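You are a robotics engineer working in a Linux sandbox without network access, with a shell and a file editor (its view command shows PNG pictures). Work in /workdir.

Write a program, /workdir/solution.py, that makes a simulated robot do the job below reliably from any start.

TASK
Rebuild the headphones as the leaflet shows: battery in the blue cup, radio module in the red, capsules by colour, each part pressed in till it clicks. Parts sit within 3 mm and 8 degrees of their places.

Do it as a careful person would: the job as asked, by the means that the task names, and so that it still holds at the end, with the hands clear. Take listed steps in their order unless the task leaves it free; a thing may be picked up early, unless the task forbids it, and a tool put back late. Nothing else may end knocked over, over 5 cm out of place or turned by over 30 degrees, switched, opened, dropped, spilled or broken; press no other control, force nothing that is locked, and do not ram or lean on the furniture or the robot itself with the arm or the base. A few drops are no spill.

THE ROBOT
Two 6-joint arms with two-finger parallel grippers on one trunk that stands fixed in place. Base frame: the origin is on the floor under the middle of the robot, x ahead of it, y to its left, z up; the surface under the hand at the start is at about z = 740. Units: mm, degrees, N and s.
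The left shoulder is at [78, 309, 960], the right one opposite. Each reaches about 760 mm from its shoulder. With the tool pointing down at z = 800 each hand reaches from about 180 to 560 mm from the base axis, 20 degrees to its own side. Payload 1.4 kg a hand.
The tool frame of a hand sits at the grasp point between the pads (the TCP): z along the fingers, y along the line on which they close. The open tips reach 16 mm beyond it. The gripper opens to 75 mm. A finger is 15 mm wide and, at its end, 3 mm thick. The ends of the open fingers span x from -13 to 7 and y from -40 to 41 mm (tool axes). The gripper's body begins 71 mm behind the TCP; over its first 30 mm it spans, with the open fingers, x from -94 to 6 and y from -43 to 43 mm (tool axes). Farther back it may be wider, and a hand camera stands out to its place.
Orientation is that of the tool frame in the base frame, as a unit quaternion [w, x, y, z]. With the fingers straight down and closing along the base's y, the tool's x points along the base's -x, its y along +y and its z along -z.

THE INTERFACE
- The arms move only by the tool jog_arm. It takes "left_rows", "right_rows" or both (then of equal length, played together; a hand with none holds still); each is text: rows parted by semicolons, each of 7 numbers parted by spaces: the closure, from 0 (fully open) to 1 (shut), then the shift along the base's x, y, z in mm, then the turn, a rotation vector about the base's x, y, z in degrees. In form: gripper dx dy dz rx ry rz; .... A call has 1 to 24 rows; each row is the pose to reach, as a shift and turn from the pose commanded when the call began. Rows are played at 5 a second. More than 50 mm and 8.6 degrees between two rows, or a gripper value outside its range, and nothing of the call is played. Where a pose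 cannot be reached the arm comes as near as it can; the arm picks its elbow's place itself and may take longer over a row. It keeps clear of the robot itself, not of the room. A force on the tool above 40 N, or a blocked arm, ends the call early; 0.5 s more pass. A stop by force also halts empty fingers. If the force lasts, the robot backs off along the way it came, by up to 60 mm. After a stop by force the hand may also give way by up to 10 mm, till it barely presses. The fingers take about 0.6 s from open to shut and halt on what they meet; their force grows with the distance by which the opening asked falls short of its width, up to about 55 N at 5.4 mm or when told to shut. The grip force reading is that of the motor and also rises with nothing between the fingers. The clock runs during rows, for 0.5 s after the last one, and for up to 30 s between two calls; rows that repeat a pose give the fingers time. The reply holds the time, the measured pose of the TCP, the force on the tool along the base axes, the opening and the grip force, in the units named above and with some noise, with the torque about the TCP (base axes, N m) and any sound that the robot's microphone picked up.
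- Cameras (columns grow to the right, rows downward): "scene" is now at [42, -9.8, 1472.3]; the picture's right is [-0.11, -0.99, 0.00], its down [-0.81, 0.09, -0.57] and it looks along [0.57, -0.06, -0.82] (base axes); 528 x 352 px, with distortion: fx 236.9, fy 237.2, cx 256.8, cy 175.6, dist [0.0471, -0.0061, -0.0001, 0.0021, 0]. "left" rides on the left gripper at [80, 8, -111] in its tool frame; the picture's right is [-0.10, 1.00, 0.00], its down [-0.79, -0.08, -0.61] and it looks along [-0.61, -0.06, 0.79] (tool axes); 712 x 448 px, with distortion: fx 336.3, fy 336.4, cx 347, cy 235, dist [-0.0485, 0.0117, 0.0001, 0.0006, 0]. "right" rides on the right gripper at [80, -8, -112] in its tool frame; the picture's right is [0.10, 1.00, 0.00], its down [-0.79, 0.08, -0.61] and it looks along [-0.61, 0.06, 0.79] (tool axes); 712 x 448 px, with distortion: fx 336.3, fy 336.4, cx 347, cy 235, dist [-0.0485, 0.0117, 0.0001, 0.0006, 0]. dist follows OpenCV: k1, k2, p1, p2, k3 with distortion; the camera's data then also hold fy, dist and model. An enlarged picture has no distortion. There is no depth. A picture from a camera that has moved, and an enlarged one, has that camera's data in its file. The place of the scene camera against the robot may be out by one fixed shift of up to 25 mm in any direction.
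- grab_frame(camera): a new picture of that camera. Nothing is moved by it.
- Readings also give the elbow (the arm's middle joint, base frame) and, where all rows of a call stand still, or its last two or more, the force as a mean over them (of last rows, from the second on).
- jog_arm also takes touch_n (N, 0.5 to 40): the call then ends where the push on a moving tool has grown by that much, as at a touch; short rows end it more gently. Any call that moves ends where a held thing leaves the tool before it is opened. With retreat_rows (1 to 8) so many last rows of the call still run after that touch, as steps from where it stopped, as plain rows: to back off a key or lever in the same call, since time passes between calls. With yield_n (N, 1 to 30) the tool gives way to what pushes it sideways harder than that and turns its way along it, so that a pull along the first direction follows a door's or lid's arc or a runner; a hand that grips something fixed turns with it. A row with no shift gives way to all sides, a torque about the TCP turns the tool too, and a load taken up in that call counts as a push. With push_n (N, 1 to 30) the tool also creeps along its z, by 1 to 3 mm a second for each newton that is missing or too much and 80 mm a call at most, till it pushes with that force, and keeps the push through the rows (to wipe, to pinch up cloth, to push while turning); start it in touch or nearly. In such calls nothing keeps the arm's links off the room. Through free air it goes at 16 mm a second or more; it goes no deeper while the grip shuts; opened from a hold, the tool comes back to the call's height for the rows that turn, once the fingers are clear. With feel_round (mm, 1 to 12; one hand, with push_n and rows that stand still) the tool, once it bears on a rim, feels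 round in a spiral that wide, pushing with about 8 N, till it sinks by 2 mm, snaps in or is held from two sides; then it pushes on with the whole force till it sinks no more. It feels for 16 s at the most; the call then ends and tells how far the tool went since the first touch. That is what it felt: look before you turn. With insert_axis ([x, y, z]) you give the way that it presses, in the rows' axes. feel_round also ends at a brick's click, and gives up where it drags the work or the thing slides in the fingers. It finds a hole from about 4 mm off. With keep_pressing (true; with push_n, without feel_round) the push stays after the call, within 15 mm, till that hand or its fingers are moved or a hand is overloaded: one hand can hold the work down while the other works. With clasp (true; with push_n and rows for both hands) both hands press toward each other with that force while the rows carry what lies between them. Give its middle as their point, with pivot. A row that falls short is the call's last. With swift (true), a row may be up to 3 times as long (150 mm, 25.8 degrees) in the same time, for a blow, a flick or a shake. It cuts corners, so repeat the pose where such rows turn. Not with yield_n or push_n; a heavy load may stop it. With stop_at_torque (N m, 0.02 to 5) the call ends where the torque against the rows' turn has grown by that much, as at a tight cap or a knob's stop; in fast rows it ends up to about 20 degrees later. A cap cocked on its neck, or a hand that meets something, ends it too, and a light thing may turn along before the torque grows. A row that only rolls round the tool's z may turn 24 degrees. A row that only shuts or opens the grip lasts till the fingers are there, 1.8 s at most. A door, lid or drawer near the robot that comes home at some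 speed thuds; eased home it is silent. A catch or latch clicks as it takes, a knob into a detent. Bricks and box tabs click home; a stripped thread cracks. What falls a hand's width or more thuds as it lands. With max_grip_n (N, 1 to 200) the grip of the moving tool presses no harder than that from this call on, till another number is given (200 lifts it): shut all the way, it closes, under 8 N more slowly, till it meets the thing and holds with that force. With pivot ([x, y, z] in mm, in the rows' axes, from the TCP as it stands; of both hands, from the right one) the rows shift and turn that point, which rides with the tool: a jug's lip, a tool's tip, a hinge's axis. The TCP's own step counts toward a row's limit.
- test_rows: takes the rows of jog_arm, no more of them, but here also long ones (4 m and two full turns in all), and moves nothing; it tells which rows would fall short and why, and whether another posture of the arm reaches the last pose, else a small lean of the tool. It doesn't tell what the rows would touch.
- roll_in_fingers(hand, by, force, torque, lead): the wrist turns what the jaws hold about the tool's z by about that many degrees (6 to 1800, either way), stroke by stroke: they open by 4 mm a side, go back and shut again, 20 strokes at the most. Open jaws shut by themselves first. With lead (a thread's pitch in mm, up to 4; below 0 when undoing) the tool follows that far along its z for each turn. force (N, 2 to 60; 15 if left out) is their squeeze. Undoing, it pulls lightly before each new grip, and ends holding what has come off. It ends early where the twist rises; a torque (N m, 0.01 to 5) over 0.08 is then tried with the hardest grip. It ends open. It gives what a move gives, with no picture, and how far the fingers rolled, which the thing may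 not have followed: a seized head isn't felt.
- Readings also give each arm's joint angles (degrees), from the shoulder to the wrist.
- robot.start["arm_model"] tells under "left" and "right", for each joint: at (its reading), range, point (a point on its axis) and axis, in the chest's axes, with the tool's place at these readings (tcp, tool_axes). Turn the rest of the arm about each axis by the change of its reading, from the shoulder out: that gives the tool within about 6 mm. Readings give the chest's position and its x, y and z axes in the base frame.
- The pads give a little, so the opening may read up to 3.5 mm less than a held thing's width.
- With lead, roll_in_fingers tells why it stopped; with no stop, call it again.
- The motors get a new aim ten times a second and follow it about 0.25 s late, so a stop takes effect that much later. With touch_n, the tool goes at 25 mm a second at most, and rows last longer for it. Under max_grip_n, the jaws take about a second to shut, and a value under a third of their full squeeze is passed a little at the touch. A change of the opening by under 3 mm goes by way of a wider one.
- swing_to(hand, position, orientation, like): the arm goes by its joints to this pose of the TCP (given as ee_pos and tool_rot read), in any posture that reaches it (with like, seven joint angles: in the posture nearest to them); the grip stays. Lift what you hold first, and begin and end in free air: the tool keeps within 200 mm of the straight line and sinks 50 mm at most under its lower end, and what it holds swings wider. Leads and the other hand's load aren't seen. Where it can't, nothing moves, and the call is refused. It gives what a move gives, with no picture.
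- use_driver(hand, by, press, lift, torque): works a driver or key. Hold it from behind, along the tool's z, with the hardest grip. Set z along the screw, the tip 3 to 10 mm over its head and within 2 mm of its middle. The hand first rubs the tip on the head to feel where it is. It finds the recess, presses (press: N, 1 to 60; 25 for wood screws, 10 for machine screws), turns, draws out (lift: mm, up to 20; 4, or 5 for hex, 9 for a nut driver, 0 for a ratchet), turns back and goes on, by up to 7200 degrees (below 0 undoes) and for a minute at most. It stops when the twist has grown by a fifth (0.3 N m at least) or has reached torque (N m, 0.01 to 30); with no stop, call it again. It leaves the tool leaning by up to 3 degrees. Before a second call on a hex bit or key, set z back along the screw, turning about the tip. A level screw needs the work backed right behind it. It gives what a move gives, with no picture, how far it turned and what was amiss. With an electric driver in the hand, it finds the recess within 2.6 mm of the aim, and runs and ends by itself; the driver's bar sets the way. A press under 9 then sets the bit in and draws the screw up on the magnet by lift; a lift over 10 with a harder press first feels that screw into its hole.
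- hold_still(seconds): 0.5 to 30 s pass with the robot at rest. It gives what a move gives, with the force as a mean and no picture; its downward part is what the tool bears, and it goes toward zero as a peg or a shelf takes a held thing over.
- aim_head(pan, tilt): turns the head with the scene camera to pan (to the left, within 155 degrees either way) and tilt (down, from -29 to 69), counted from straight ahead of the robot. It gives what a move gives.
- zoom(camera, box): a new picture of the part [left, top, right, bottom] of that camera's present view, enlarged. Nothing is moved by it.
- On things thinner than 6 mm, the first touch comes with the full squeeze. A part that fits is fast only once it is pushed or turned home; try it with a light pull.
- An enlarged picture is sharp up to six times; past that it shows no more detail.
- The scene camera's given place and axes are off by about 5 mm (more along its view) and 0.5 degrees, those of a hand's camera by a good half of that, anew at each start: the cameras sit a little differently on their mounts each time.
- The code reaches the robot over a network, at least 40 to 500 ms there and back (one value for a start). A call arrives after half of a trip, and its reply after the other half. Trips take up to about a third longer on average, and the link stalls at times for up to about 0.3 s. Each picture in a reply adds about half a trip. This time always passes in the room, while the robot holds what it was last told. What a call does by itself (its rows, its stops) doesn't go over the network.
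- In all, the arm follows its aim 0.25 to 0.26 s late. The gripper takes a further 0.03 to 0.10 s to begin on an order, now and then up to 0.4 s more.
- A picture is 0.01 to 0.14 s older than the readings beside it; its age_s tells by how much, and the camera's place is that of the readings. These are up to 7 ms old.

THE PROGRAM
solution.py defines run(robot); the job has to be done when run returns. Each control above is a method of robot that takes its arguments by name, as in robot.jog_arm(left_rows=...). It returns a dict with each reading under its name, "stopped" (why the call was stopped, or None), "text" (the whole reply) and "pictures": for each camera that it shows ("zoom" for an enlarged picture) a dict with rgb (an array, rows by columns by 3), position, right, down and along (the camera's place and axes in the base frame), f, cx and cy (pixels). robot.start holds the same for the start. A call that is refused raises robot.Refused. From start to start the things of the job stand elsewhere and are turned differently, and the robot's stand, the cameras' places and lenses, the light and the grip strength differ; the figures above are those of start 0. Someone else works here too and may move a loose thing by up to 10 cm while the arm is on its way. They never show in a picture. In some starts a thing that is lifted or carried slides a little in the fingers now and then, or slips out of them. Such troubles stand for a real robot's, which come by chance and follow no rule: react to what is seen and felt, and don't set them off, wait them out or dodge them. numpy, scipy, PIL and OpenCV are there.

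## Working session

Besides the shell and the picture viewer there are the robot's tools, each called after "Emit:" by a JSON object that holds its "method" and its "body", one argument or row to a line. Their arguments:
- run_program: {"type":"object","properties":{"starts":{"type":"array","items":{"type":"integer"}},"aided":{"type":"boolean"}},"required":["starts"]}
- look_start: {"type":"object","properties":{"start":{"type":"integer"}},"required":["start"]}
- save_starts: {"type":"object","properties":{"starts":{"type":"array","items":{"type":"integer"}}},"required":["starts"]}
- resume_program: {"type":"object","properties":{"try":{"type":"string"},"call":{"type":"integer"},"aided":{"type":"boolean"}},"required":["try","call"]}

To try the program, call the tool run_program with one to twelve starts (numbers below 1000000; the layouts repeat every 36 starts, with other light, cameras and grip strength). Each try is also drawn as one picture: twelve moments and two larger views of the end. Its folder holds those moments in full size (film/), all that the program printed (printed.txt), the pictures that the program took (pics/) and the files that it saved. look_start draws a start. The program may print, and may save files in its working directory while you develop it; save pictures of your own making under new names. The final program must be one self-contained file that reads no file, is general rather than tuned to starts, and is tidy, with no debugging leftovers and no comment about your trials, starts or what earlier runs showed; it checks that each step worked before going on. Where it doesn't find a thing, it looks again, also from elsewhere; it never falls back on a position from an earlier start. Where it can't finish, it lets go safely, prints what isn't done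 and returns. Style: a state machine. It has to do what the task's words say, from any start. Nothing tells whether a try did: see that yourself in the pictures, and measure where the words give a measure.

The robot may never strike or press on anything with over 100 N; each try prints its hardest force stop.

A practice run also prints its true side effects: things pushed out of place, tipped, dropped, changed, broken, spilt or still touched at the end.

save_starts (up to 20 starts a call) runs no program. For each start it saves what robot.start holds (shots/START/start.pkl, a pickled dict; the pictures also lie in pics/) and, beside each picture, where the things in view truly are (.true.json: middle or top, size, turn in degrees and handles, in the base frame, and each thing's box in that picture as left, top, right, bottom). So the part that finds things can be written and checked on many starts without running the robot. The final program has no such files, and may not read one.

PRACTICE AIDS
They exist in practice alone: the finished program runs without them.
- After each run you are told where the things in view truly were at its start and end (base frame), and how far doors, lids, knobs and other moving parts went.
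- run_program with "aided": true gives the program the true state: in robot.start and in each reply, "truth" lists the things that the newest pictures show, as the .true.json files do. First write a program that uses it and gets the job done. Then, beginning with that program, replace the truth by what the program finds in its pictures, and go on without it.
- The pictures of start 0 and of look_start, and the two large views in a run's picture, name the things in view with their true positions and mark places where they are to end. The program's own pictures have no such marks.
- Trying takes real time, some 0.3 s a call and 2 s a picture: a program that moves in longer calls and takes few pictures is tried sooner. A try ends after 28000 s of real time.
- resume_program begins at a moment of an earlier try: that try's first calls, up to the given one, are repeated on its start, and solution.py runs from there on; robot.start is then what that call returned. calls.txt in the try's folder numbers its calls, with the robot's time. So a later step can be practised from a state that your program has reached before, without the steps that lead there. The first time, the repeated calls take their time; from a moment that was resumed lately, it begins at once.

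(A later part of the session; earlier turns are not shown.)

```bash
cd /workdir; ls; wc -l src/*.py dev/*.py; cat src/a_head.py src/b_shapes.py
```

```text
a.png
b.png
dev
pics
runs
shots
solution.py
src
start0
   104 src/a_head.py
    99 src/b_shapes.py
   230 src/c_vision.py
   289 src/d_arm.py
   288 src/e_things.py
   219 src/f_plan.py
    44 dev/c1.py
    49 dev/devlog.py
    47 dev/e1.py
    11 dev/e2.py
    55 dev/e3.py
    13 dev/e4.py
    13 dev/e5.py
    22 dev/e6.py
    17 dev/e7.py
    23 dev/e8.py
    22 dev/f1.py
    35 dev/f2.py
    25 dev/g1.py
   140 dev/g2.py
     9 dev/g3.py
    69 dev/geo.py
    42 dev/lay.py
    84 dev/lib.py
     3 dev/load.py
    12 dev/mont.py
    18 dev/off.py
    25 dev/p1.py
    17 dev/s1.py
    16 dev/s2.py
    15 dev/sv.py
  2055 total
"""Rebuilds the cordless headphones in the order of the leaflet.

Units are mm, degrees and N. Poses are 4 x 4 matrices. The pose of a thing has its origin in the
middle of its foot; that of the frame lies between the cups, x towards the red cup and y towards
the band.
"""
from dataclasses import dataclass, field
from itertools import product

import cv2
import numpy as np
from scipy.spatial.transform import Rotation

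TABLE = 740.0
UP = np.array([0.0, 0.0, 1.0])


# ---------------------------------------------------------------------------- poses

def pose(shift=(0, 0, 0), turn=(0, 0, 0)):
    """The pose with this position and rotation vector."""
    matrix = np.eye(4)
    matrix[:3, :3] = cv2.Rodrigues(np.radians(np.asarray(turn, float)))[0]
    matrix[:3, 3] = shift
    return matrix


def flat(x, y, yaw=0.0, z=TABLE):
    return pose((x, y, z), (0, 0, yaw))


def twist(matrix):
    """Position and rotation vector of a pose."""
    turn = Rotation.from_matrix(matrix[:3, :3]).as_rotvec(degrees=True)
    return np.concatenate([matrix[:3, 3], turn])


def inverse(matrix):
    result = np.eye(4)
    result[:3, :3] = matrix[:3, :3].T
    result[:3, 3] = -matrix[:3, 3] @ matrix[:3, :3]
    return result


def apply(matrix, points):
    """Points under a pose. A stack of poses gives a stack of results."""
    points = np.asarray(points, float)
    shift = matrix[..., :3, 3] if points.ndim == 1 or matrix.ndim == 2 else matrix[..., None, :3, 3]
    return points @ np.swapaxes(matrix[..., :3, :3], -1, -2) + shift


def raised(matrix, height):
    return pose((0, 0, height)) @ matrix


def nudged(matrix, step):
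    """The pose shifted, and turned about its own origin, along the outer axes."""
    result = pose(turn=step[3:]) @ matrix
    result[:3, 3] = matrix[:3, 3] + step[:3]
    return result


def gap(start, end):
    """The step for which nudged(start, step) is end."""
    step = twist(end @ inverse(start))
    step[:3] = end[:3, 3] - start[:3, 3]
    return step


def carried(lever):
    """Turns a small step at one point into the same step at a point that lies lever from it."""
    matrix = np.eye(6)
    matrix[:3, 3:] = np.radians(np.cross(np.eye(3), lever)).T
    return matrix


def in_axes(matrix):
    """Turns a small step along the outer axes into one along the axes of the pose."""
    return np.kron(np.eye(2), matrix[:3, :3].T)


def yaw_of(matrix):
    return np.degrees(np.arctan2(matrix[1, 0], matrix[0, 0]))


def tilt_of(matrix):
    return np.degrees(np.arccos(np.clip(matrix[2, 2], -1, 1)))


def wrapped(angle, period=360.0):
    return (angle + period / 2) % period - period / 2


def norm(vectors):
    return np.linalg.norm(vectors, axis=-1)


def dot(first, second):
    return (first * second).sum(-1)


def unit(vectors):
    return vectors / np.maximum(norm(vectors), 1e-9)[..., None]


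# ---------------------------------------------------------------------------- shapes

@dataclass
class Shape:
    """What a camera can see of a thing.

    edges: (points, tangents, outward directions, colour on the inner side)
    bodies: (corners of a convex body, its colour), seen by their outline
    tubes: (x, y, inner radius, outer radius, bottom, top), which hide what lies behind them
    """
    edges: list = field(default_factory=list)
    bodies: list = field(default_factory=list)
    tubes: list = field(default_factory=list)

    def __add__(self, other):
        return Shape(self.edges + other.edges, self.bodies + other.bodies, self.tubes + other.tubes)

    def moved(self, x, y, z):
        shift = np.array([x, y, z], float)
        return Shape([(points + shift, *rest) for points, *rest in self.edges],
                     [(corners + shift, colour) for corners, colour in self.bodies],
                     [(a + x, b + y, inner, outer, low + z, high + z)
                      for a, b, inner, outer, low, high in self.tubes])

    def hidden(self, points, eye):
        """Which of the points a tube hides from the eye."""
        result = np.zeros(len(points), bool)
        slope = (eye[:2] - points[:, :2]) / np.maximum(eye[2] - points[:, 2:], 1.0)
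        for x, y, inner, outer, low, high in self.tubes:
            first, last = np.maximum(low - points[:, 2], 0.4), high - points[:, 2]
            foot = points[:, :2] - (x, y)
            nearest = -(foot * slope).sum(1) / np.maximum((slope ** 2).sum(1), 1e-9)
            radii = [norm(foot + slope * rise[:, None])
                     for rise in (np.clip(nearest, first, np.maximum(first, last)), first, last)]
            result |= (last > first) & (radii[0] < outer) & (np.maximum(*radii[1:]) > inner)
        return result

    def seen_from(self, eye):
        """Points, tangents, outward directions and colours of the edges that the eye sees."""
        pieces = self.edges + [(*outline(corners, eye), colour) for corners, colour in self.bodies]
        points, tangents, outward = (np.vstack([piece[i] for piece in pieces]) for i in range(3))
        colours = np.concatenate([[piece[3]] * len(piece[0]) for piece in pieces])
        shown = ~self.hidden(points, eye)
        return points[shown], tangents[shown], outward[shown], colours[shown]


def hull_of(points):
    return cv2.convexHull(points.astype(np.float32))[:, 0]


def depth_in(hull, points):
    """How far the points lie inside a flat convex hull."""
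    sides = unit(np.roll(hull, -1, 0) - hull)
    return dot(points[..., None, :] - hull, np.column_stack([-sides[:, 1], sides[:, 0]])).min(-1)


def outline(corners, eye, count=72):
    """Evenly spread points on the outline of a convex body, with their directions."""
    ahead = unit(corners.mean(0) - eye)
    across = np.linalg.svd(ahead[None])[2][1:]
    rays = corners - eye
    drawn = 1000 * rays @ across.T / (rays @ ahead)[:, None]
    hull = cv2.convexHull(drawn.astype(np.float32), returnPoints=False)[:, 0]
    following = np.roll(hull, -1)
    lengths = norm(drawn[following] - drawn[hull])
    ends = np.cumsum(lengths)
    along = (np.arange(count) + 0.5) / count * ends[-1]
    side = np.searchsorted(ends, along)
    stretch = corners[following[side]] - corners[hull[side]]
    points = corners[following[side]] - stretch * ((ends[side] - along) / lengths[side])[:, None]
    return points, unit(stretch), unit(points - corners.mean(0))


def circle(radius, z, colour, count=56, outward=None):
    angles = (np.arange(count) + 0.5) * 2 * np.pi / count
    radial = np.column_stack([np.cos(angles), np.sin(angles), np.zeros(count)])
    across = radial if outward is None else np.tile(np.array(outward, float), (count, 1))
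    return radial * radius + (0, 0, z), np.cross((0, 0, 1), radial), across, colour


def line(start, end, outward, colour, count=6):
    start, end = np.array(start, float), np.array(end, float)
    points = start + (np.arange(count)[:, None] + 0.5) / count * (end - start)
    return points, np.tile(unit(end - start), (count, 1)), np.tile(np.array(outward, float), (count, 1)), colour


def lathe(*profile):
    """Corners of a round body, from (radius, height) pairs."""
    return np.vstack([circle(radius, z, None, 48)[0] for radius, z in profile])


def block(length, width, height, rounding):
    """Corners of a box with rounded edges."""
    steps = np.radians([0, 30, 60, 90])
    ball = np.array([(np.cos(e) * np.cos(a), np.cos(e) * np.sin(a), np.sin(e)) for e in steps for a in steps])
    corner = np.array([length, width, height]) / 2 - rounding + rounding * ball
    signs = [(a, b, c) for a in (1, -1) for b in (1, -1) for c in (1, -1)]
    return np.vstack([corner * sign for sign in signs]) + (0, 0, height / 2)
```

```bash
cd /workdir; cat src/c_vision.py
```

```text
# ---------------------------------------------------------------------------- pictures

COLOURS = {
    "red": lambda r, g, b: np.minimum(r - g, r + b - 2 * g),
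    "blue": lambda r, g, b: b - g,
    "yellow": lambda r, g, b: np.minimum(r, g) - b - np.maximum(r - g, 0) / 2,
    "green": lambda r, g, b: g - np.maximum(r, b),
    "brown": lambda r, g, b: r - b,
}
CONTRAST = 0.2


class View:
    """One picture, as maps that tell how much of each colour its pixels have."""

    def __init__(self, picture, balance):
        self.rgb = picture["rgb"].astype(np.float32) * np.float32(balance)
        self.size = np.array(self.rgb.shape[1::-1])
        self.focal = np.array([picture["f"], picture.get("fy", picture["f"])])
        self.centre = np.array([picture["cx"], picture["cy"]])
        self.dist = np.array(picture.get("dist", np.zeros(5)), float)
        self.maps = {}

    def project(self, points):
        xy = points[..., :2] / np.maximum(points[..., 2:], 1.0)
        k1, k2, p1, p2, k3 = self.dist
        square = np.minimum((xy ** 2).sum(-1, keepdims=True), 3.0)
        skew = 2 * (xy @ (p2, p1))[..., None]
        radial = 1 + square * (k1 + square * (k2 + square * k3))
        return (xy * (radial + skew) + square * (p2, p1)) * self.focal + self.centre

    def contains(self, pixels, margin=4):
        return ((pixels >= margin) & (pixels <= self.size - 1 - margin)).all(-1)

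    def map(self, colour):
        """'light', 'dark', one of COLOURS, or 'not' and one of these."""
        if colour not in self.maps:
            r, g, b = cv2.split(cv2.GaussianBlur(self.rgb, (0, 0), 0.7))
            total = r + g + b + 30
            if colour == "dark" or colour.startswith("not "):
                self.maps[colour] = -self.map("light" if colour == "dark" else colour[4:])
            elif colour == "light":
                self.maps[colour] = np.sqrt(total) / 10
            else:
                self.maps[colour] = np.clip(3 * COLOURS[colour](r, g, b) / total, 0, 0.9)
        return self.maps[colour]

    def sample(self, colours, pixels):
        """For each row of pixels, the values in the map of that row's colour."""
        values = np.zeros(pixels.shape[:-1], np.float32)
        for colour in set(colours):
            rows = colours == colour
            values[rows] = cv2.remap(self.map(colour), pixels[rows].astype(np.float32), None,
                                     cv2.INTER_LINEAR, borderMode=cv2.BORDER_REPLICATE)
        return values


@dataclass
class Fit:
    """A thing's pose in the camera, what the picture says of it, and the share of edges found."""
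    pose: np.ndarray
    information: np.ndarray
    pull: np.ndarray
    share: float
    count: int

    @property
    def score(self):
        return self.share * self.count / (self.count + 15)

    def good(self, share):
        return self.share >= share and self.count >= 25


class Shot:
    """The pictures that one camera took from one place, from the widest to the most enlarged."""

    def __init__(self, views, covers=()):
        self.views = views
        self.covers = list(covers)

    def covered(self, points):
        """Which points (in the camera's frame) lie behind one of the convex covers."""
        result = np.zeros(len(points), bool)
        xy = points[:, :2] / np.maximum(points[:, 2:], 1.0)
        for corners in self.covers:
            result |= depth_in(hull_of(corners[:, :2] / np.maximum(corners[:, 2:], 1.0)), xy) > -0.012
        return result

    def edges(self, shape, placed):
        """Yields, for each view, the edge points that it shows best.

        With them come their pixels, outward normals, colours, and pixels per mm.
        """
        points, tangents, outward, colours = shape.seen_from(inverse(placed)[:3, 3])
        seen = apply(placed, points)
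        left = (seen[:, 2] > 30) & ~self.covered(seen)
        for view in reversed(self.views):
            pixels = view.project(seen)
            own = left & view.contains(pixels)
            left &= ~own
            if own.any():
                along, out = (view.project(apply(placed, points[own] + 0.1 * step[own])) - pixels[own]
                              for step in (tangents, outward))
                normals = unit(along[:, ::-1] * (1, -1))
                normals *= np.sign((normals * out).sum(1))[:, None]
                yield view, points[own], pixels[own], normals, colours[own], view.focal[0] / seen[own, 2]

    def slide(self, shape, placed, reach):
        """The best score of the shape, moved by up to reach in its own plane, and its pose there."""
        steps = np.arange(-reach, reach + 0.1, 1.5)
        shifts = np.stack(np.meshgrid(steps, steps, [0.0]), -1).reshape(-1, 3)
        score, count = np.zeros(len(shifts)), 0
        for view, points, pixels, normals, colours, scale in self.edges(shape, placed):
            per_mm = np.stack([view.project(apply(placed, points + axis)) - pixels for axis in np.eye(3)], 1)
            moved = pixels[:, None] + shifts @ per_mm
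            side = (normals * np.maximum(1.6 * scale, 1.2)[:, None])[:, None]
            contrast = view.sample(colours, moved - side) - view.sample(colours, moved + side)
            score += np.tanh(contrast / CONTRAST).sum(0)
            count += len(points)
        best = np.argmax(score - 0.002 * count * norm(shifts))
        return score[best] / (count + 20), placed @ pose(shifts[best])

    def measure(self, shape, placed, reach):
        """Looks for each edge within reach: its offset, the offset's gradient, noise and strength."""
        found = []
        for view, points, pixels, normals, colours, scale in self.edges(shape, placed):
            span = max(reach * np.median(scale), 2.0)
            steps = np.arange(-span - 1.5, span + 1.6, 0.5)
            profile = view.sample(colours, pixels[:, None] + steps[:, None] * normals[:, None])
            drop, steps = profile[:, :-6] - profile[:, 6:], steps[3:-3]
            peak = np.argmax(np.tanh(drop / (2 * CONTRAST)) * np.exp(-0.5 * (steps / span) ** 2), 1)
            rows = np.arange(len(peak))
            for _ in range(4):
                peak = np.clip(peak, 1, len(steps) - 2)
                peak += np.argmax([drop[rows, peak + k] for k in (-1, 0, 1)], 0) - 1
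            inside = (peak > 0) & (peak < len(steps) - 1)
            peak = np.clip(peak, 1, len(steps) - 2)
            before, top, after = (drop[rows, peak + k] for k in (-1, 0, 1))
            offset = steps[peak] + np.clip(0.25 * (before - after) / np.minimum(before - 2 * top + after, -1e-6), -0.5, 0.5)
            gradient = np.column_stack([
                ((view.project(apply(placed @ small, points)) - pixels) * normals).sum(1) / 0.01 for small in SMALL_STEPS])
            noise = np.hypot(0.1, 0.25 / scale)
            found.append((offset / scale, gradient / scale[:, None], noise, top * inside / CONTRAST))
        return [np.concatenate(column) for column in zip(*found)]

    def fit(self, shape, start, prior, spread):
        """Draws the shape onto its edges. spread is the covariance of the prior pose, in its own axes."""
        placed, belief = start, np.linalg.inv(spread)
        for reach in (2.5, 2.0, 1.5, 1.0, 0.7, 0.6):
            measured = self.measure(shape, placed, reach)
            if not measured:
                return Fit(prior, np.zeros((6, 6)), np.zeros(6), 0.0, 0)
            offset, gradient, noise, strength = measured
            trust = np.clip(2 * strength - 0.3, 0, 1) / (4 * noise ** 2)
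            off_prior, step = twist(inverse(prior) @ placed), np.zeros(6)
            for _ in range(4):
                rest = offset - gradient @ step
                weight = trust / (1 + (rest / np.hypot(noise, 0.3 * reach)) ** 2) ** 2
                information = gradient.T @ (gradient * weight[:, None])
                step = np.linalg.solve(information + belief, gradient.T @ (weight * offset) - belief @ off_prior)
            placed = placed @ pose(step[:3], step[3:])
        rest = offset - gradient @ step
        good = (abs(rest) < 0.2 + 2 * noise) & (strength > 0.25)
        return Fit(placed, information, gradient.T @ (weight * rest), good.mean(), int(good.sum()))

    def best_fit(self, shape, starts, reach, prior, spread):
        """The best fit from the likeliest of the starts. Without a prior, each start is its own."""
        slid = sorted((self.slide(shape, start, reach) for start in starts), key=lambda found: -found[0])
        fits = []
        for _, start in slid[:3]:
            fit = self.fit(shape, start, start if prior is None else prior, spread)
            if 0.25 < fit.share < 0.8:
                again = self.slide(shape, fit.pose, 3)[1]
                fits.append(self.fit(shape, again, again if prior is None else prior, spread))
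            fits.append(fit)
        return max(fits, key=lambda fit: fit.score)

    def shows(self, placed):
        """Whether the origin of a pose in the camera is in plain view."""
        point = placed[None, :3, 3]
        return point[0, 2] > 30 and self.views[0].contains(self.views[0].project(point), 20)[0] and not self.covered(point)[0]

    def spots(self, camera, mark, middle, reach):
        """Places on the table within reach of middle where a ring-shaped mark shows, best first."""
        colour, height, inner, outer, beyond = mark
        steps = np.arange(-reach - 60, reach + 60.1, 2.0)
        grid = np.stack(np.meshgrid(middle[0] + steps, middle[1] + steps, [TABLE + height]), -1)[:, :, 0]
        seen = apply(inverse(camera), grid)
        plan, shown = np.zeros(grid.shape[:2], np.float32), np.zeros(grid.shape[:2], bool)
        for view in self.views:
            pixels = view.project(seen).astype(np.float32)
            own = view.contains(pixels, 1) & (seen[..., 2] > 30)
            plan[own] = cv2.remap(view.map(colour), pixels, None, cv2.INTER_LINEAR)[own]
            shown |= own
        if not shown.any():
            return []
        plan[~shown] = np.median(plan[shown])
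        radius = 2.0 * np.hypot(*np.mgrid[-31:32, -31:32])
        zones = [(radius >= inner) & (radius <= outer), (radius > beyond) & (radius < beyond + 9)]
        if inner > 0:
            zones.append((radius < inner - 2) & (radius > inner - 11))
        means = [cv2.filter2D(plan, -1, zone.astype(np.float32) / zone.sum()) for zone in zones]
        around = cv2.filter2D(plan ** 2, -1, zones[1].astype(np.float32) / zones[1].sum()) - means[1] ** 2
        score = means[0] - np.max(means[1:], 0) - 0.5 * np.sqrt(abs(around))
        peaks = (score >= cv2.dilate(score, np.ones((9, 9)))) & (score > 0) & shown
        peaks &= norm(grid[..., :2] - middle[:2]) <= reach
        return grid[peaks][np.argsort(-score[peaks])][:, :2]


SMALL_STEPS = [pose(step[:3], step[3:]) for step in 0.01 * np.eye(6)]


def camera_pose(picture):
    """Where the readings put the camera of this picture."""
    matrix = np.eye(4)
    axes = np.column_stack([picture[name] for name in ("right", "down", "along")])
    matrix[:3, :3] = Rotation.from_matrix(axes).as_matrix()
    matrix[:3, 3] = picture["position"]
    return matrix


def white_balance(rgb):
    """Gains that make the table, the commonest grey of a picture, a middle grey."""
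    pixels = rgb[::4, ::4].reshape(-1, 3).astype(float)
    level = pixels.mean(1)
    grey = (level > 55) & (level < 215) & (np.ptp(pixels, axis=1) < 0.35 * level)
    return 125 / np.median(pixels[grey] if grey.sum() > 100 else pixels + 1, axis=0)
```

```bash
cd /workdir; cat src/d_arm.py
```

```text
# ---------------------------------------------------------------------------- the robot

SIDES = {"left": 1, "right": -1}
UPPER_ARM, FOREARM, FOREARM_BEND, WRIST_LINK = 264.0, 252.2, 13.77, 74.0
WRIST = np.array([-44.0, 0.0, -166.3])
FULL_OPENING, TIP = 75.0, 16.0
BACKLASH = 0.13
TRAVEL_HEIGHT = TABLE + 115


def shoulder(side):
    return np.array([60.0, 300.0 * SIDES[side], 960.0])


def tool_pose(position, yaw, pitch=0.0, roll=0.0):
    """Fingers down and closing across the direction yaw, their tips swung that way by pitch."""
    return pose(position, (0, 0, yaw)) @ pose(turn=(0, -pitch, 0)) @ pose(turn=(roll, 0, 0)) @ pose(turn=(0, 180, 0))


class Posture:
    """The angles and axes of the six joints that put the tool at a pose, or at each of a stack."""

    def __init__(self, side, tool):
        base, wrist, along = shoulder(side), apply(tool, WRIST), tool[..., :3, 2]
        outward = unit((wrist - base) * (1, 1, 0))
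        across = np.cross(UP, outward)

        def heading(angle):
            return np.sin(angle)[..., None] * outward + np.cos(angle)[..., None] * UP

        pitch = np.arctan2(dot(along, outward), -along[..., 2])
        ahead = heading(np.pi / 2 - pitch)
        root, knuckle = base + 20 * outward, wrist + WRIST_LINK * heading(-pitch)
        self.span = norm(knuckle - root)
        span = np.clip(self.span, 50, UPPER_ARM + FOREARM - 0.5)
        lift = (np.arctan2(dot(knuckle - root, outward), knuckle[..., 2] - root[..., 2])
                - np.arccos((UPPER_ARM ** 2 + span ** 2 - FOREARM ** 2) / (2 * UPPER_ARM * span)))
        bend = (np.arccos((span ** 2 - UPPER_ARM ** 2 - FOREARM ** 2) / (2 * UPPER_ARM * FOREARM))
                + np.radians(FOREARM_BEND))
        self.angles = np.degrees([np.arctan2(outward[..., 1], outward[..., 0]), lift, bend,
                                  np.pi - pitch - lift - bend, np.arcsin(dot(along, across)),
                                  np.arctan2(-dot(tool[..., :3, 1], ahead), -dot(tool[..., :3, 0], ahead))])
        self.points = [base, root, root + UPPER_ARM * heading(lift), knuckle, wrist, wrist]
        self.axes = [UP, across, across, across, -ahead, along]

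    def motions(self, point):
        """The step of the tool at the point for one degree of each joint."""
        return np.vstack([np.radians(np.cross(self.axes, point - np.array(self.points))).T, np.transpose(self.axes)])

    def strain(self):
        """0 for an easy posture, growing towards the joints' limits, and infinite past them."""
        bend, wrist, roll = self.angles[2], self.angles[3], abs(self.angles[5])
        near = [(self.span - 470) / 38, (bend - 135) / 27, (wrist - 70) / 15, (roll - 60) / 51]
        worst = np.clip(np.max(near, 0), 0, None)
        return np.where(worst < 1, 2 * worst ** 2, np.inf)


def finger_bodies(opening):
    """Convex pieces that contain the fingers and the gripper's body, in the tool's frame."""
    levels = ((TIP, -7, 3), (-10, -24, 7), (-40, -44, 19), (-71, -75, 36))
    rings = [np.array([(x, opening / 2 + y, z) for x in (back, 7) for y in (0, thickness)])
             for z, back, thickness in levels]
    fingers = [np.vstack(pair) * (1, sign, 1) for pair in zip(rings, rings[1:]) for sign in (1, -1)]
    return fingers + [np.array([(x, y, z) for x in (-94, 6) for y in (-60, 60) for z in (-68, -80)])]


FINGERS = Shape([line(np.multiply(start, (1, sign, 1)), np.multiply(end, (1, sign, 1)),
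                      np.multiply(outward, (1, sign, 1)), "dark", count)
                 for sign in (1, -1) for start, end, outward, count in (
                     ((6, 40.32, 13), (6, 43.36, -4), (0, 1, 0), 16),
                     ((6, 44.54, -12), (6, 53.69, -34), (0, 1, 0), 16),
                     ((-10.66, 37.5, 8), (-34.84, 37.5, -28), (-1, 0, 1), 24),
                     ((4.59, 38.2, 15.5), (4.59, 39.4, 15.5), (1, 0, 1), 4))])


class Belief:
    """One Kalman filter for the errors of the arms and cameras and for the places of the things."""

    def __init__(self):
        self.mean, self.covariance = np.zeros(0), np.zeros((0, 0))

    def add(self, spreads):
        slots = len(self.mean) + np.arange(len(spreads))
        self.mean = np.pad(self.mean, (0, len(slots)))
        self.covariance = np.pad(self.covariance, (0, len(slots)))
        self.loosen(slots, spreads)
        return slots

    def loosen(self, slots, spreads, keep=1.0):
        self.mean[slots] *= keep
        self.covariance[slots] *= keep
        self.covariance[:, slots] *= keep
        self.covariance[slots, slots] += np.square(spreads)

    def spread(self, slots, gradient):
        return gradient @ self.covariance[np.ix_(slots, slots)] @ gradient.T

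    def update(self, slots, gradient, information, pull):
        """Takes in a measurement of gradient @ errors[slots], given in information form."""
        shared = self.covariance[:, slots] @ gradient.T
        gain = shared @ np.linalg.inv(np.eye(6) + information @ self.spread(slots, gradient))
        self.mean += gain @ pull
        self.covariance -= gain @ information @ shared.T
        self.covariance = (self.covariance + self.covariance.T) / 2


class Head:
    """The scene camera."""

    def __init__(self, robot, belief):
        self.robot, self.belief = robot, belief
        self.slots = belief.add([14] * 3 + [0.6] * 3)
        self.read = np.eye(4)

    def camera(self):
        """Its true pose, and how that depends on its errors."""
        return nudged(self.read, self.belief.mean[self.slots]), np.eye(6)

    def shoot(self):
        """The whole view, and enlarged pieces of the table in front of the robot."""
        picture = self.robot.grab_frame(camera="scene")["pictures"]["scene"]
        self.read, balance = camera_pose(picture), white_balance(picture["rgb"])
        views = [View(picture, balance)]
        corners = [(x, y, TABLE) for x in (200, 820) for y in (-380, 380)]
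        pixels = np.clip(views[0].project(apply(inverse(self.read), corners)), 0, views[0].size - 1)
        low, high = pixels.min(0), pixels.max(0)
        for tile in np.ndindex(2, 2):
            start = low + (high - low) * tile * 0.48
            box = np.round([*start, *(start + (high - low) * 0.52)])
            views.append(View(self.robot.zoom(camera="scene", box=box.tolist())["pictures"]["zoom"], balance))
        return Shot(views)


class Arm:
    """An arm with its hand and camera. Poses handed to it are true ones, not readings.

    Its errors, six of each: base, joint zeros, sag under the hand's weight, tool, and a rest
    that changes from place to place.
    """
    SAG = np.array([0, 0.03, 0, 0.32, 0.4, 0])
    SPREADS = ([10, 6, 5, 0.5, 0.8, 0.1] + [0.7, 1.0, 1.0, 2.8, 2.0, 2.5] + [0, 0.03, 0.05, 0.15, 0.15, 0]
               + [1.5] * 3 + [0.3] * 3)
    REST = np.array([0.4] * 3 + [0.12] * 3)

    def __init__(self, robot, side, belief):
        self.robot, self.side, self.belief = robot, side, belief
        self.slots = belief.add(self.SPREADS + list(self.REST))
        self.closure, self.slack, self.clicks = 0.0, 0.0, 0
        self.read = self.aim = self.pose_in(robot.start)
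        self.opening, self.force = robot.start[side + "_opening"], np.zeros(3)
        self.given_mount = self.mount = inverse(self.read) @ camera_pose(robot.start["pictures"][side])
        self.parked = False

    def pose_in(self, reply):
        quaternion = np.roll(reply[self.side + "_tool_rot"], -1)
        return pose(reply[self.side + "_ee_pos"], Rotation.from_quat(quaternion).as_rotvec(degrees=True))

    def note(self, read):
        """Takes in a new reading of the tool's pose."""
        step = gap(self.read, read)
        swing = Posture(self.side, read).angles[0] - Posture(self.side, self.read).angles[0]
        self.slack = np.clip(self.slack - swing, -BACKLASH, BACKLASH)
        keep = np.exp(-norm(step[:3]) / 250 - norm(step[3:]) / 60)
        self.belief.loosen(self.slots[24:], self.REST * np.sqrt(1 - keep ** 2), keep)
        self.read = read

    def truly(self, read):
        """The true pose of the tool at this reading, and how it depends on the arm's errors."""
        base, zeros, sags, tool_error, rest = self.belief.mean[self.slots].reshape(5, 6)
        posture = Posture(self.side, read)
        load = -posture.motions(apply(read, (0, 0, -100)))[2]
        turns = zeros + (self.SAG + sags) * load + (self.slack, 0, 0, 0, 0, 0)
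        joints = [(shoulder(self.side), base)] + [
            (point, (0, 0, 0, *(axis * turn))) for point, axis, turn in zip(posture.points, posture.axes, turns)]
        tool = read @ pose(tool_error[:3], tool_error[3:])
        for point, step in reversed(joints):
            tool = pose(point + step[:3], step[3:]) @ pose(-point) @ tool
        motions = posture.motions(read[:3, 3])
        return nudged(tool, rest), np.hstack([carried(read[:3, 3] - shoulder(self.side)), motions, motions * load,
                                              in_axes(tool).T, np.eye(6)])

    @property
    def tool(self):
        return self.truly(self.read)[0]

    def reading_for(self, target):
        read = target
        for _ in range(3):
            read = nudged(read, gap(self.truly(read)[0], target))
        return read

    def camera(self):
        tool, gradient = self.truly(self.read)
        return tool @ self.mount, carried(tool[:3, :3] @ self.mount[:3, 3]) @ gradient

    def shoot(self):
        picture = self.robot.grab_frame(camera=self.side)["pictures"][self.side]
        self.note(camera_pose(picture) @ inverse(self.given_mount))
        return Shot([View(picture, white_balance(picture["rgb"]))],
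                    [apply(inverse(self.mount), body) for body in finger_bodies(self.opening)])

    def measure_mount(self, shot):
        """Finds how the camera sits on the hand from the outline of the open fingers."""
        bare, given = Shot(shot.views), inverse(self.given_mount)
        spread = np.diag([3.0] * 3 + [0.3] * 3) ** 2
        fit = max((bare.fit(FINGERS, bare.slide(FINGERS, given @ pose((0, 0, z)), 9)[1], given, spread)
                   for z in (-6, -2, 2, 6)), key=lambda fit: fit.count)
        if fit.share > 0.6:
            self.mount = inverse(fit.pose)
        return fit.share > 0.6

    def play(self, aims, pace=(35, 7.5), **options):
        """Plays aims (in the readings' terms) at so many mm and degrees a row. False if stopped."""
        rows = []
        for start, end in zip([self.aim] + aims, aims):
            step = gap(start, end)
            count = int(max(norm(step[:3]) / pace[0], norm(step[3:]) / pace[1])) + 1
            rows += [nudged(start, step * (i + 1) / count) for i in range(count)]
        self.parked = False
        while rows:
            part, rows = rows[:24], rows[24:]
            text = ";".join(" ".join(f"{x:.3f}" for x in (self.closure, *gap(self.aim, row))) for row in part)
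            reply = self.robot.jog_arm(**{self.side + "_rows": text}, **options)
            self.note(self.pose_in(reply))
            self.opening, self.force = reply[self.side + "_opening"], np.array(reply[self.side + "_wrist_force"])
            self.clicks += "click" in reply["text"]
            self.aim = self.read if reply["stopped"] else part[-1]
            if reply["stopped"]:
                return False
        return True

    def set_opening(self, opening):
        self.closure = float(np.clip(1 - opening / FULL_OPENING, 0, 1))
        self.play([self.aim] * 3)

    def shift(self, step, pace=2.5, **options):
        """Moves the aim by a small step."""
        return self.play([nudged(self.aim, np.asarray(step, float))], (pace, pace / 3), **options)

    def go(self, target, pace=8, **options):
        """Moves in a straight line."""
        return self.play([self.reading_for(target)], (pace, pace / 3), **options)

    def settle(self, target, within=1.0, tries=4):
        """Puts right what the soft joints fall short by."""
        for _ in range(tries):
            rest = gap(self.tool, target)
            if norm(rest[:3]) < within or not self.shift(rest):
                break
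        return norm(gap(self.tool, target)[:3]) < 2 * within

    def route(self, start, end, height):
        """Poses from over start to over end, swung round the shoulder with the TCP at least so high."""
        base = shoulder(self.side)

        def polar(tool):
            offset = tool[:3, 3] - base
            bearing = np.degrees(np.arctan2(offset[1], offset[0]))
            yaw, pitch, roll = Rotation.from_matrix(tool[:3, :3] * (-1, 1, -1)).as_euler("ZYX", degrees=True)
            return np.array([bearing, norm(offset[:2]), max(tool[2, 3], height), wrapped(yaw - bearing), -pitch, roll])

        first, last = polar(start), polar(end)
        count = int(max(norm(end[:3, 3] - start[:3, 3]) / 28, abs(last - first)[[0, 3, 4, 5]].sum() / 7)) + 2
        poses = []
        for bearing, radius, z, turn, pitch, roll in np.linspace(first, last, count):
            outward = np.array([np.cos(np.radians(bearing)), np.sin(np.radians(bearing)), 0])
            tool = tool_pose(base * (1, 1, 0) + radius * outward + z * UP, bearing + turn, pitch, roll)
            for _ in range(30):
                posture = Posture(self.side, tool)
                if posture.span < 511 and posture.angles[3] < 86.5:
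                    break
                tool = pose(-3 * outward) @ tool
            poses.append(tool)
        return poses

    def travel(self, target, height=TRAVEL_HEIGHT):
        """Rises to the height, swings over the target and comes down to it."""
        target = self.reading_for(target)
        height += self.read[2, 3] - self.tool[2, 3]
        route = self.route(self.aim, target, height)
        down = [nudged(target, gap(target, route[-1]) * share) for share in (0.5, 0.2, 0.05, 0)]
        return self.play([nudged(self.aim, gap(self.aim, route[0]) / 3)] + route + down)

    def park(self):
        sign = SIDES[self.side]
        if not self.parked:
            self.parked = self.travel(tool_pose((250, 520 * sign, 940), 45 * sign), TABLE + 170)
```

```bash
cd /workdir; cat src/e_things.py
```

```text
# ---------------------------------------------------------------------------- things

@dataclass
class Grip:
    """Where the fingers meet a thing, in its frame: their tips go no lower than z."""
    x: float
    y: float
    z: float
    yaw: float
    width: float
    cost: float = 0.0

    def tool(self, pitch):
        rise = 5 * (np.cos(np.radians(pitch)) + np.sin(np.radians(pitch)))
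        return tool_pose((self.x, self.y, self.z + rise), self.yaw, pitch) @ pose((0, 0, 5 - TIP))


@dataclass(eq=False)
class Kind:
    """What is known of a sort of thing.

    marks: ring-shaped patches to spot it by, as (colour, height, inner radius, outer radius,
        radius at which the surroundings begin, x)
    period: the turn after which it looks the same, 0 if it is round
    posts: (x, y, radius, top) of upright cylinders that contain it
    press: where the fingertips press it home
    entry: how far it goes in from the first touch of its seat
    holes: (x, radius, lowest z) of hollows that a finger can hook into
    """
    name: str
    shape: Shape
    marks: list
    period: float
    posts: list
    grips: list
    press: Grip = None
    entry: float = 0.0
    holes: list = field(default_factory=list)

    @property
    def height(self):
        return max(post[3] for post in self.posts)

    def hull(self):
        return np.vstack([lathe((radius, 0), (radius, top)) + (x, y, 0) for x, y, radius, top in self.posts])

    def turns(self):
        """The turns about its own z that change nothing."""
        return np.array([pose(turn=(0, 0, yaw)) for yaw in np.arange(0, 360, self.period or 20)])


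def module_kind(name, colour, height):
    return Kind(name, Shape(bodies=[(block(34, 22.1, height, 2.3), colour)]), [(colour, 9, 0, 16, 24, 0)], 180,
                [(x, 0, 14, 13) for x in (-8, 8)], [Grip(0, 0, 3, 0, 22), Grip(0, 0, 5.8, 90, 34, 1.5)],
                Grip(0, 0, 13, 0, 0), 5)


def capsule_kind(colour):
    shape = Shape([circle(15.7, 17, "not " + colour, 40)], [(lathe((20.8, 8.3), (20.8, 16.3), (20.1, 17)), colour)],
                  [(0, 0, 0, 19.5, 8.2, 16.4)])
    return Kind(colour + " capsule", shape, [(colour, 14, 15, 22, 26, 0)], 0, [(0, 0, 21, 17)],
                [Grip(0, 0, 10, 0, 41)], Grip(0, 0, 16.9, 0, 0), 8.2)


BATTERY = module_kind("battery", "yellow", 13.4)
RADIO = module_kind("radio module", "green", 11.5)
CAPSULES = {colour: capsule_kind(colour) for colour in ("blue", "red")}
RING = Kind("baffle ring",
            Shape([circle(37.06, 13.6, "light", 64), circle(29.8, 13.6, "dark")],
                  tubes=[(0, 0, 16.5, 24.2, 13.5, 15.8)]),
            [("light", 13.5, 30, 37, 40, 0)], 0, [(0, 0, 42, 16)],
            [Grip(0, y, 6, 0, 27.5) for y in (-28.3, 28.3)], Grip(0, 0, 15.8, 0, 37), 4, [(0, 16, 5)])
PAD = Kind("ear pad",
           Shape([circle(26.5, 0, "light")], [(lathe((46, 3.9), (46, 19.1), (42.9, 24.2)), "dark")],
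                 [(0, 0, 28, 42, 0, 25.5)]),
           [("dark", 13, 0, 45, 53, 0)], 0, [(0, 0, 46, 26)],
           [Grip(0, y, 13, 0, 20.2) for y in (-35.8, 35.8)], Grip(0, 0, 26, 0, 69), 2.3, [(0, 27, 14)])
SLOT = 5.4
CUSHION = Kind("cushion", Shape(bodies=[(block(71.8, 22.3, 26.4, 4.3), "brown")]), [("brown", 14, 0, 14, 41, 0)], 360,
               [(x, 0, 15, 27) for x in (-26, -9, 9, 26)], [Grip(0, 0, 9, yaw, 22.8) for yaw in (0, 180)],
               Grip(0, SLOT / 2, 27, 0, 0), 24)

CUP_X = {"blue": -63.0, "red": 63.0}
BAND = np.array([(63.5, 66), (69.8, 80.6), (74.4, 93), (75.2, 105.5), (72.8, 118), (68.9, 130.6), (61, 142),
                 (48.8, 149.6), (41, 150), (34, 150), (0, 150)])
BAND_TOP = 22.0


@dataclass(eq=False)
class Step:
    """A part and its place in the frame."""
    kind: Kind
    cup: str
    z: float

    @property
    def seat(self):
        return pose((CUP_X[self.cup], 0, self.z) if self.cup else (0, BAND[-1, 1] - SLOT, self.z))


STAGES = [[Step(BATTERY, "blue", 4), Step(RADIO, "red", 4)],
          [Step(RING, cup, 22) for cup in CUP_X],
          [Step(CAPSULES[cup], cup, 29.6) for cup in CUP_X],
          [Step(PAD, cup, 35.5) for cup in CUP_X],
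          [Step(CUSHION, "", 2)]]


def frame_kind(done):
    """The frame with the parts of these steps in it."""
    kind = Kind("frame", Shape(), [], 360, [], [])
    for sign in (1, -1):
        path = np.column_stack([BAND * (sign, 1), np.full(len(BAND), BAND_TOP)])
        for start, end in zip(path, path[1:]):
            side = unit(np.cross(end - start, UP))
            kind.shape.edges += [line(start + 1.5 * way, end + 1.5 * way, way, "light", int(norm(end - start) / 4))
                                 for way in (side, -side)]
            kind.posts += [(*point[:2], 8, 26) for point in (start, (start + end) / 2)]
        kind.posts.append((63 * sign, 54, 14, 22))
        kind.grips += [Grip(75 * sign, 104, 9, yaw, 3) for yaw in (90, -90)]
    for cup, x in CUP_X.items():
        shape = Shape([circle(42.1, 17.1, cup, 40, UP), circle(42.1, 9.6, cup, 40, -UP)], tubes=[(0, 0, 37.9, 42, 0, 26)])
        stack = [step for step in done if step.cup == cup and step.kind.period == 0]
        if stack:
            top, z = stack[-1].kind, stack[-1].z
            for step in stack:
                shape += step.kind.shape.moved(0, 0, step.z)
        else:
            top, z = Kind("cup", shape, [("light", 26, 37, 43, 46, 0)], 0, [(0, 0, 42, 26)],
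                          [Grip(0, y, 15, 0, 4) for y in (-40, 40)], holes=[(0, 37, 19)]), 0
            shape += Shape([circle(42.1, 26, "light"), circle(37.85, 26, "dark"), circle(37.3, 4, cup)])
        kind.shape += shape.moved(x, 0, 0)
        kind.marks += [(colour, height + z, *radii, x) for colour, height, *radii, _ in top.marks]
        kind.posts += [(x, 0, radius, height + step.z) for step in stack for _, _, radius, height in step.kind.posts]
        kind.posts.append((x, 0, 42, 26))
        kind.holes += [(x, radius, floor + z) for _, radius, floor in top.holes]
        for grip in top.grips:
            for turn in top.turns():
                spot = apply(turn, (grip.x, grip.y, 0)) + (x, 0, 0)
                if abs(spot[0] - x) > 28 or spot[1] < 20:
                    kind.grips.append(Grip(*spot[:2], grip.z + z, yaw_of(turn), grip.width, 1.0 * len(stack[:1])))
    return kind


class Thing:
    """A thing in the room. Its pose is an anchor and a correction that the filter keeps."""

    def __init__(self, kind, belief):
        self.kind, self.belief = kind, belief
        self.slots = belief.add(np.zeros(6))
        self.anchor = flat(500, 0)
        self.found = self.seen_before = self.oriented = False

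    @property
    def pose(self):
        return nudged(self.anchor, self.belief.mean[self.slots])

    def put(self, placed, spreads):
        self.anchor, self.found, self.seen_before = placed, True, True
        self.belief.loosen(self.slots, spreads, keep=0)

    def posts(self, placed=None):
        """Its posts in the room, here or at each of a stack of poses."""
        posts = np.array(self.kind.posts, float)
        tops = apply(self.pose if placed is None else placed, posts[:, [0, 1, 3]])
        return np.insert(tops, 2, posts[:, 2], axis=-1)


def level(placed):
    return flat(*placed[:2, 3], yaw_of(placed))


ON_TABLE = np.array([40, 40, 0.05, 0.05, 0.05, 40])
MODEL_ERROR = np.diag([0.15] * 3 + [0.15] * 3) ** 2


class World:
    """The things of the job, and the ways of finding them in pictures."""

    def __init__(self, belief):
        self.belief = belief
        self.done = []
        self.frame = Thing(frame_kind([]), belief)
        self.parts = [Thing(step.kind, belief) for stage in STAGES for step in stage]
        self.random = np.random.default_rng(0)
        self.ground = np.zeros((0, 2))

    def things(self):
        return [thing for thing in [self.frame] + self.parts if thing.found]

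    def obstacles(self, *but):
        return np.vstack([thing.posts() for thing in self.things() if thing not in but] + [np.zeros((0, 4))])

    def mark_ground(self):
        """Whatever lies between the things as they stand now is table."""
        rims = [apply(thing.pose, thing.kind.hull())[:, :2] for thing in self.things()]
        self.ground = hull_of(np.vstack(rims + [self.ground]))

    def join(self, step, part):
        self.done.append(step)
        self.parts.remove(part)
        self.frame.kind = frame_kind(self.done)

    def expect(self, eye, thing):
        """The thing's pose in the camera, and which errors it depends on in what way."""
        camera, gradient = eye.camera()
        placed = thing.pose
        gradient = in_axes(placed) @ np.hstack([-carried(placed[:3, 3] - camera[:3, 3]) @ gradient, np.eye(6)])
        return inverse(camera) @ placed, np.concatenate([eye.slots, thing.slots]), gradient

    def surprise(self, eye, thing, fit):
        """The squared distance of the fit from what was expected, in standard deviations."""
        expected, slots, gradient = self.expect(eye, thing)
        miss = twist(inverse(expected) @ fit.pose)
        spread = self.belief.spread(slots, gradient) + MODEL_ERROR
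        return miss @ np.linalg.solve(np.eye(6) + fit.information @ spread, fit.information @ miss)

    def learn(self, eye, thing, fit):
        expected, slots, gradient = self.expect(eye, thing)
        pull = fit.information @ twist(inverse(expected) @ fit.pose) + fit.pull
        damping = np.linalg.inv(np.eye(6) + fit.information @ MODEL_ERROR)
        self.belief.update(slots, gradient, damping @ fit.information, damping @ pull)

    def confirm(self, eye, shot, thing, share=0.55):
        """Looks for the thing where it is expected, and learns from it if it is there."""
        expected, slots, gradient = self.expect(eye, thing)
        spread = self.belief.spread(slots, gradient) + 4 * MODEL_ERROR
        if not thing.kind.period:
            spread[5], spread[:, 5], spread[5, 5] = 0, 0, 0.01
        doubt = np.sqrt(np.diag(spread))
        starts = [expected]
        if doubt[2] > 2 or (doubt[5] > 1.5 and thing.kind.period):
            starts += [expected @ pose(step[:3], step[3:])
                       for step in self.random.multivariate_normal(np.zeros(6), spread, 12) * (0, 0, 1, 1, 1, 1)]
        fit = shot.best_fit(thing.kind.shape, starts, np.clip(3 * max(doubt[:2]), 3, 45), expected, spread)
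        if not fit.good(share) or self.surprise(eye, thing, fit) > 30:
            return False
        self.learn(eye, thing, fit)
        return True

    def search(self, eye, shot, thing, middle, reach):
        """Looks for the thing anywhere on the table within reach of middle."""
        kind, (camera, gradient) = thing.kind, eye.camera()
        others = [other.pose[:2, 3] for other in self.things() if other is not thing and other is not self.frame]
        if self.frame.found and thing is not self.frame:
            others += [apply(self.frame.pose, (x, 0, 0))[:2] for x in CUP_X.values()]
        old = yaw_of(thing.pose)
        yaws = old + np.arange(-kind.period / 2, kind.period / 2, 4 if thing is self.frame else 12) if kind.period else [old]
        drift = self.belief.spread(eye.slots, carried(thing.pose[:3, 3] - camera[:3, 3]) @ gradient)
        spread = np.diag(np.diag(drift) + ON_TABLE ** 2) + 4 * MODEL_ERROR
        starts = []
        for *mark, x in kind.marks:
            spots = [spot for spot in shot.spots(camera, mark, middle, reach)
                     if all(norm(spot - other) > 25 for other in others)]
            starts += [inverse(camera) @ flat(*spot, yaw) @ pose((-x, 0, 0))
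                       for spot in spots[:3 if thing is self.frame else 10] for yaw in yaws]
        if not starts:
            return False
        fit = shot.best_fit(kind.shape, starts, 7.5 if thing is self.frame else 16.5, None, spread)
        if fit.good(0.55):
            thing.put(level(camera @ fit.pose), ON_TABLE)
            thing.oriented = False
            self.learn(eye, thing, fit)
        return fit.good(0.55)

    def look(self, eye, shot, thing, reach=130):
        """Finds the thing where it was, or near there."""
        thing.found = self.confirm(eye, shot, thing) or self.search(eye, shot, thing, thing.pose[:2, 3], reach)
        return thing.found

    def glance(self, eye, shot, *but):
        """Learns from the other things that happen to be in view."""
        for thing in self.things():
            if thing not in but and shot.shows(self.expect(eye, thing)[0]):
                self.confirm(eye, shot, thing, 0.7)

    def survey(self, eye, shot):
        """Finds every thing anew."""
        things = [self.frame] + self.parts
        for thing in things:
            thing.found = thing.seen_before and self.confirm(eye, shot, thing)
        for thing in things:
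            if not thing.found and thing.seen_before:
                self.search(eye, shot, thing, thing.pose[:2, 3], 140)
        for thing in things:
            if not thing.found:
                self.search(eye, shot, thing, self.frame.pose[:2, 3], 430)
```

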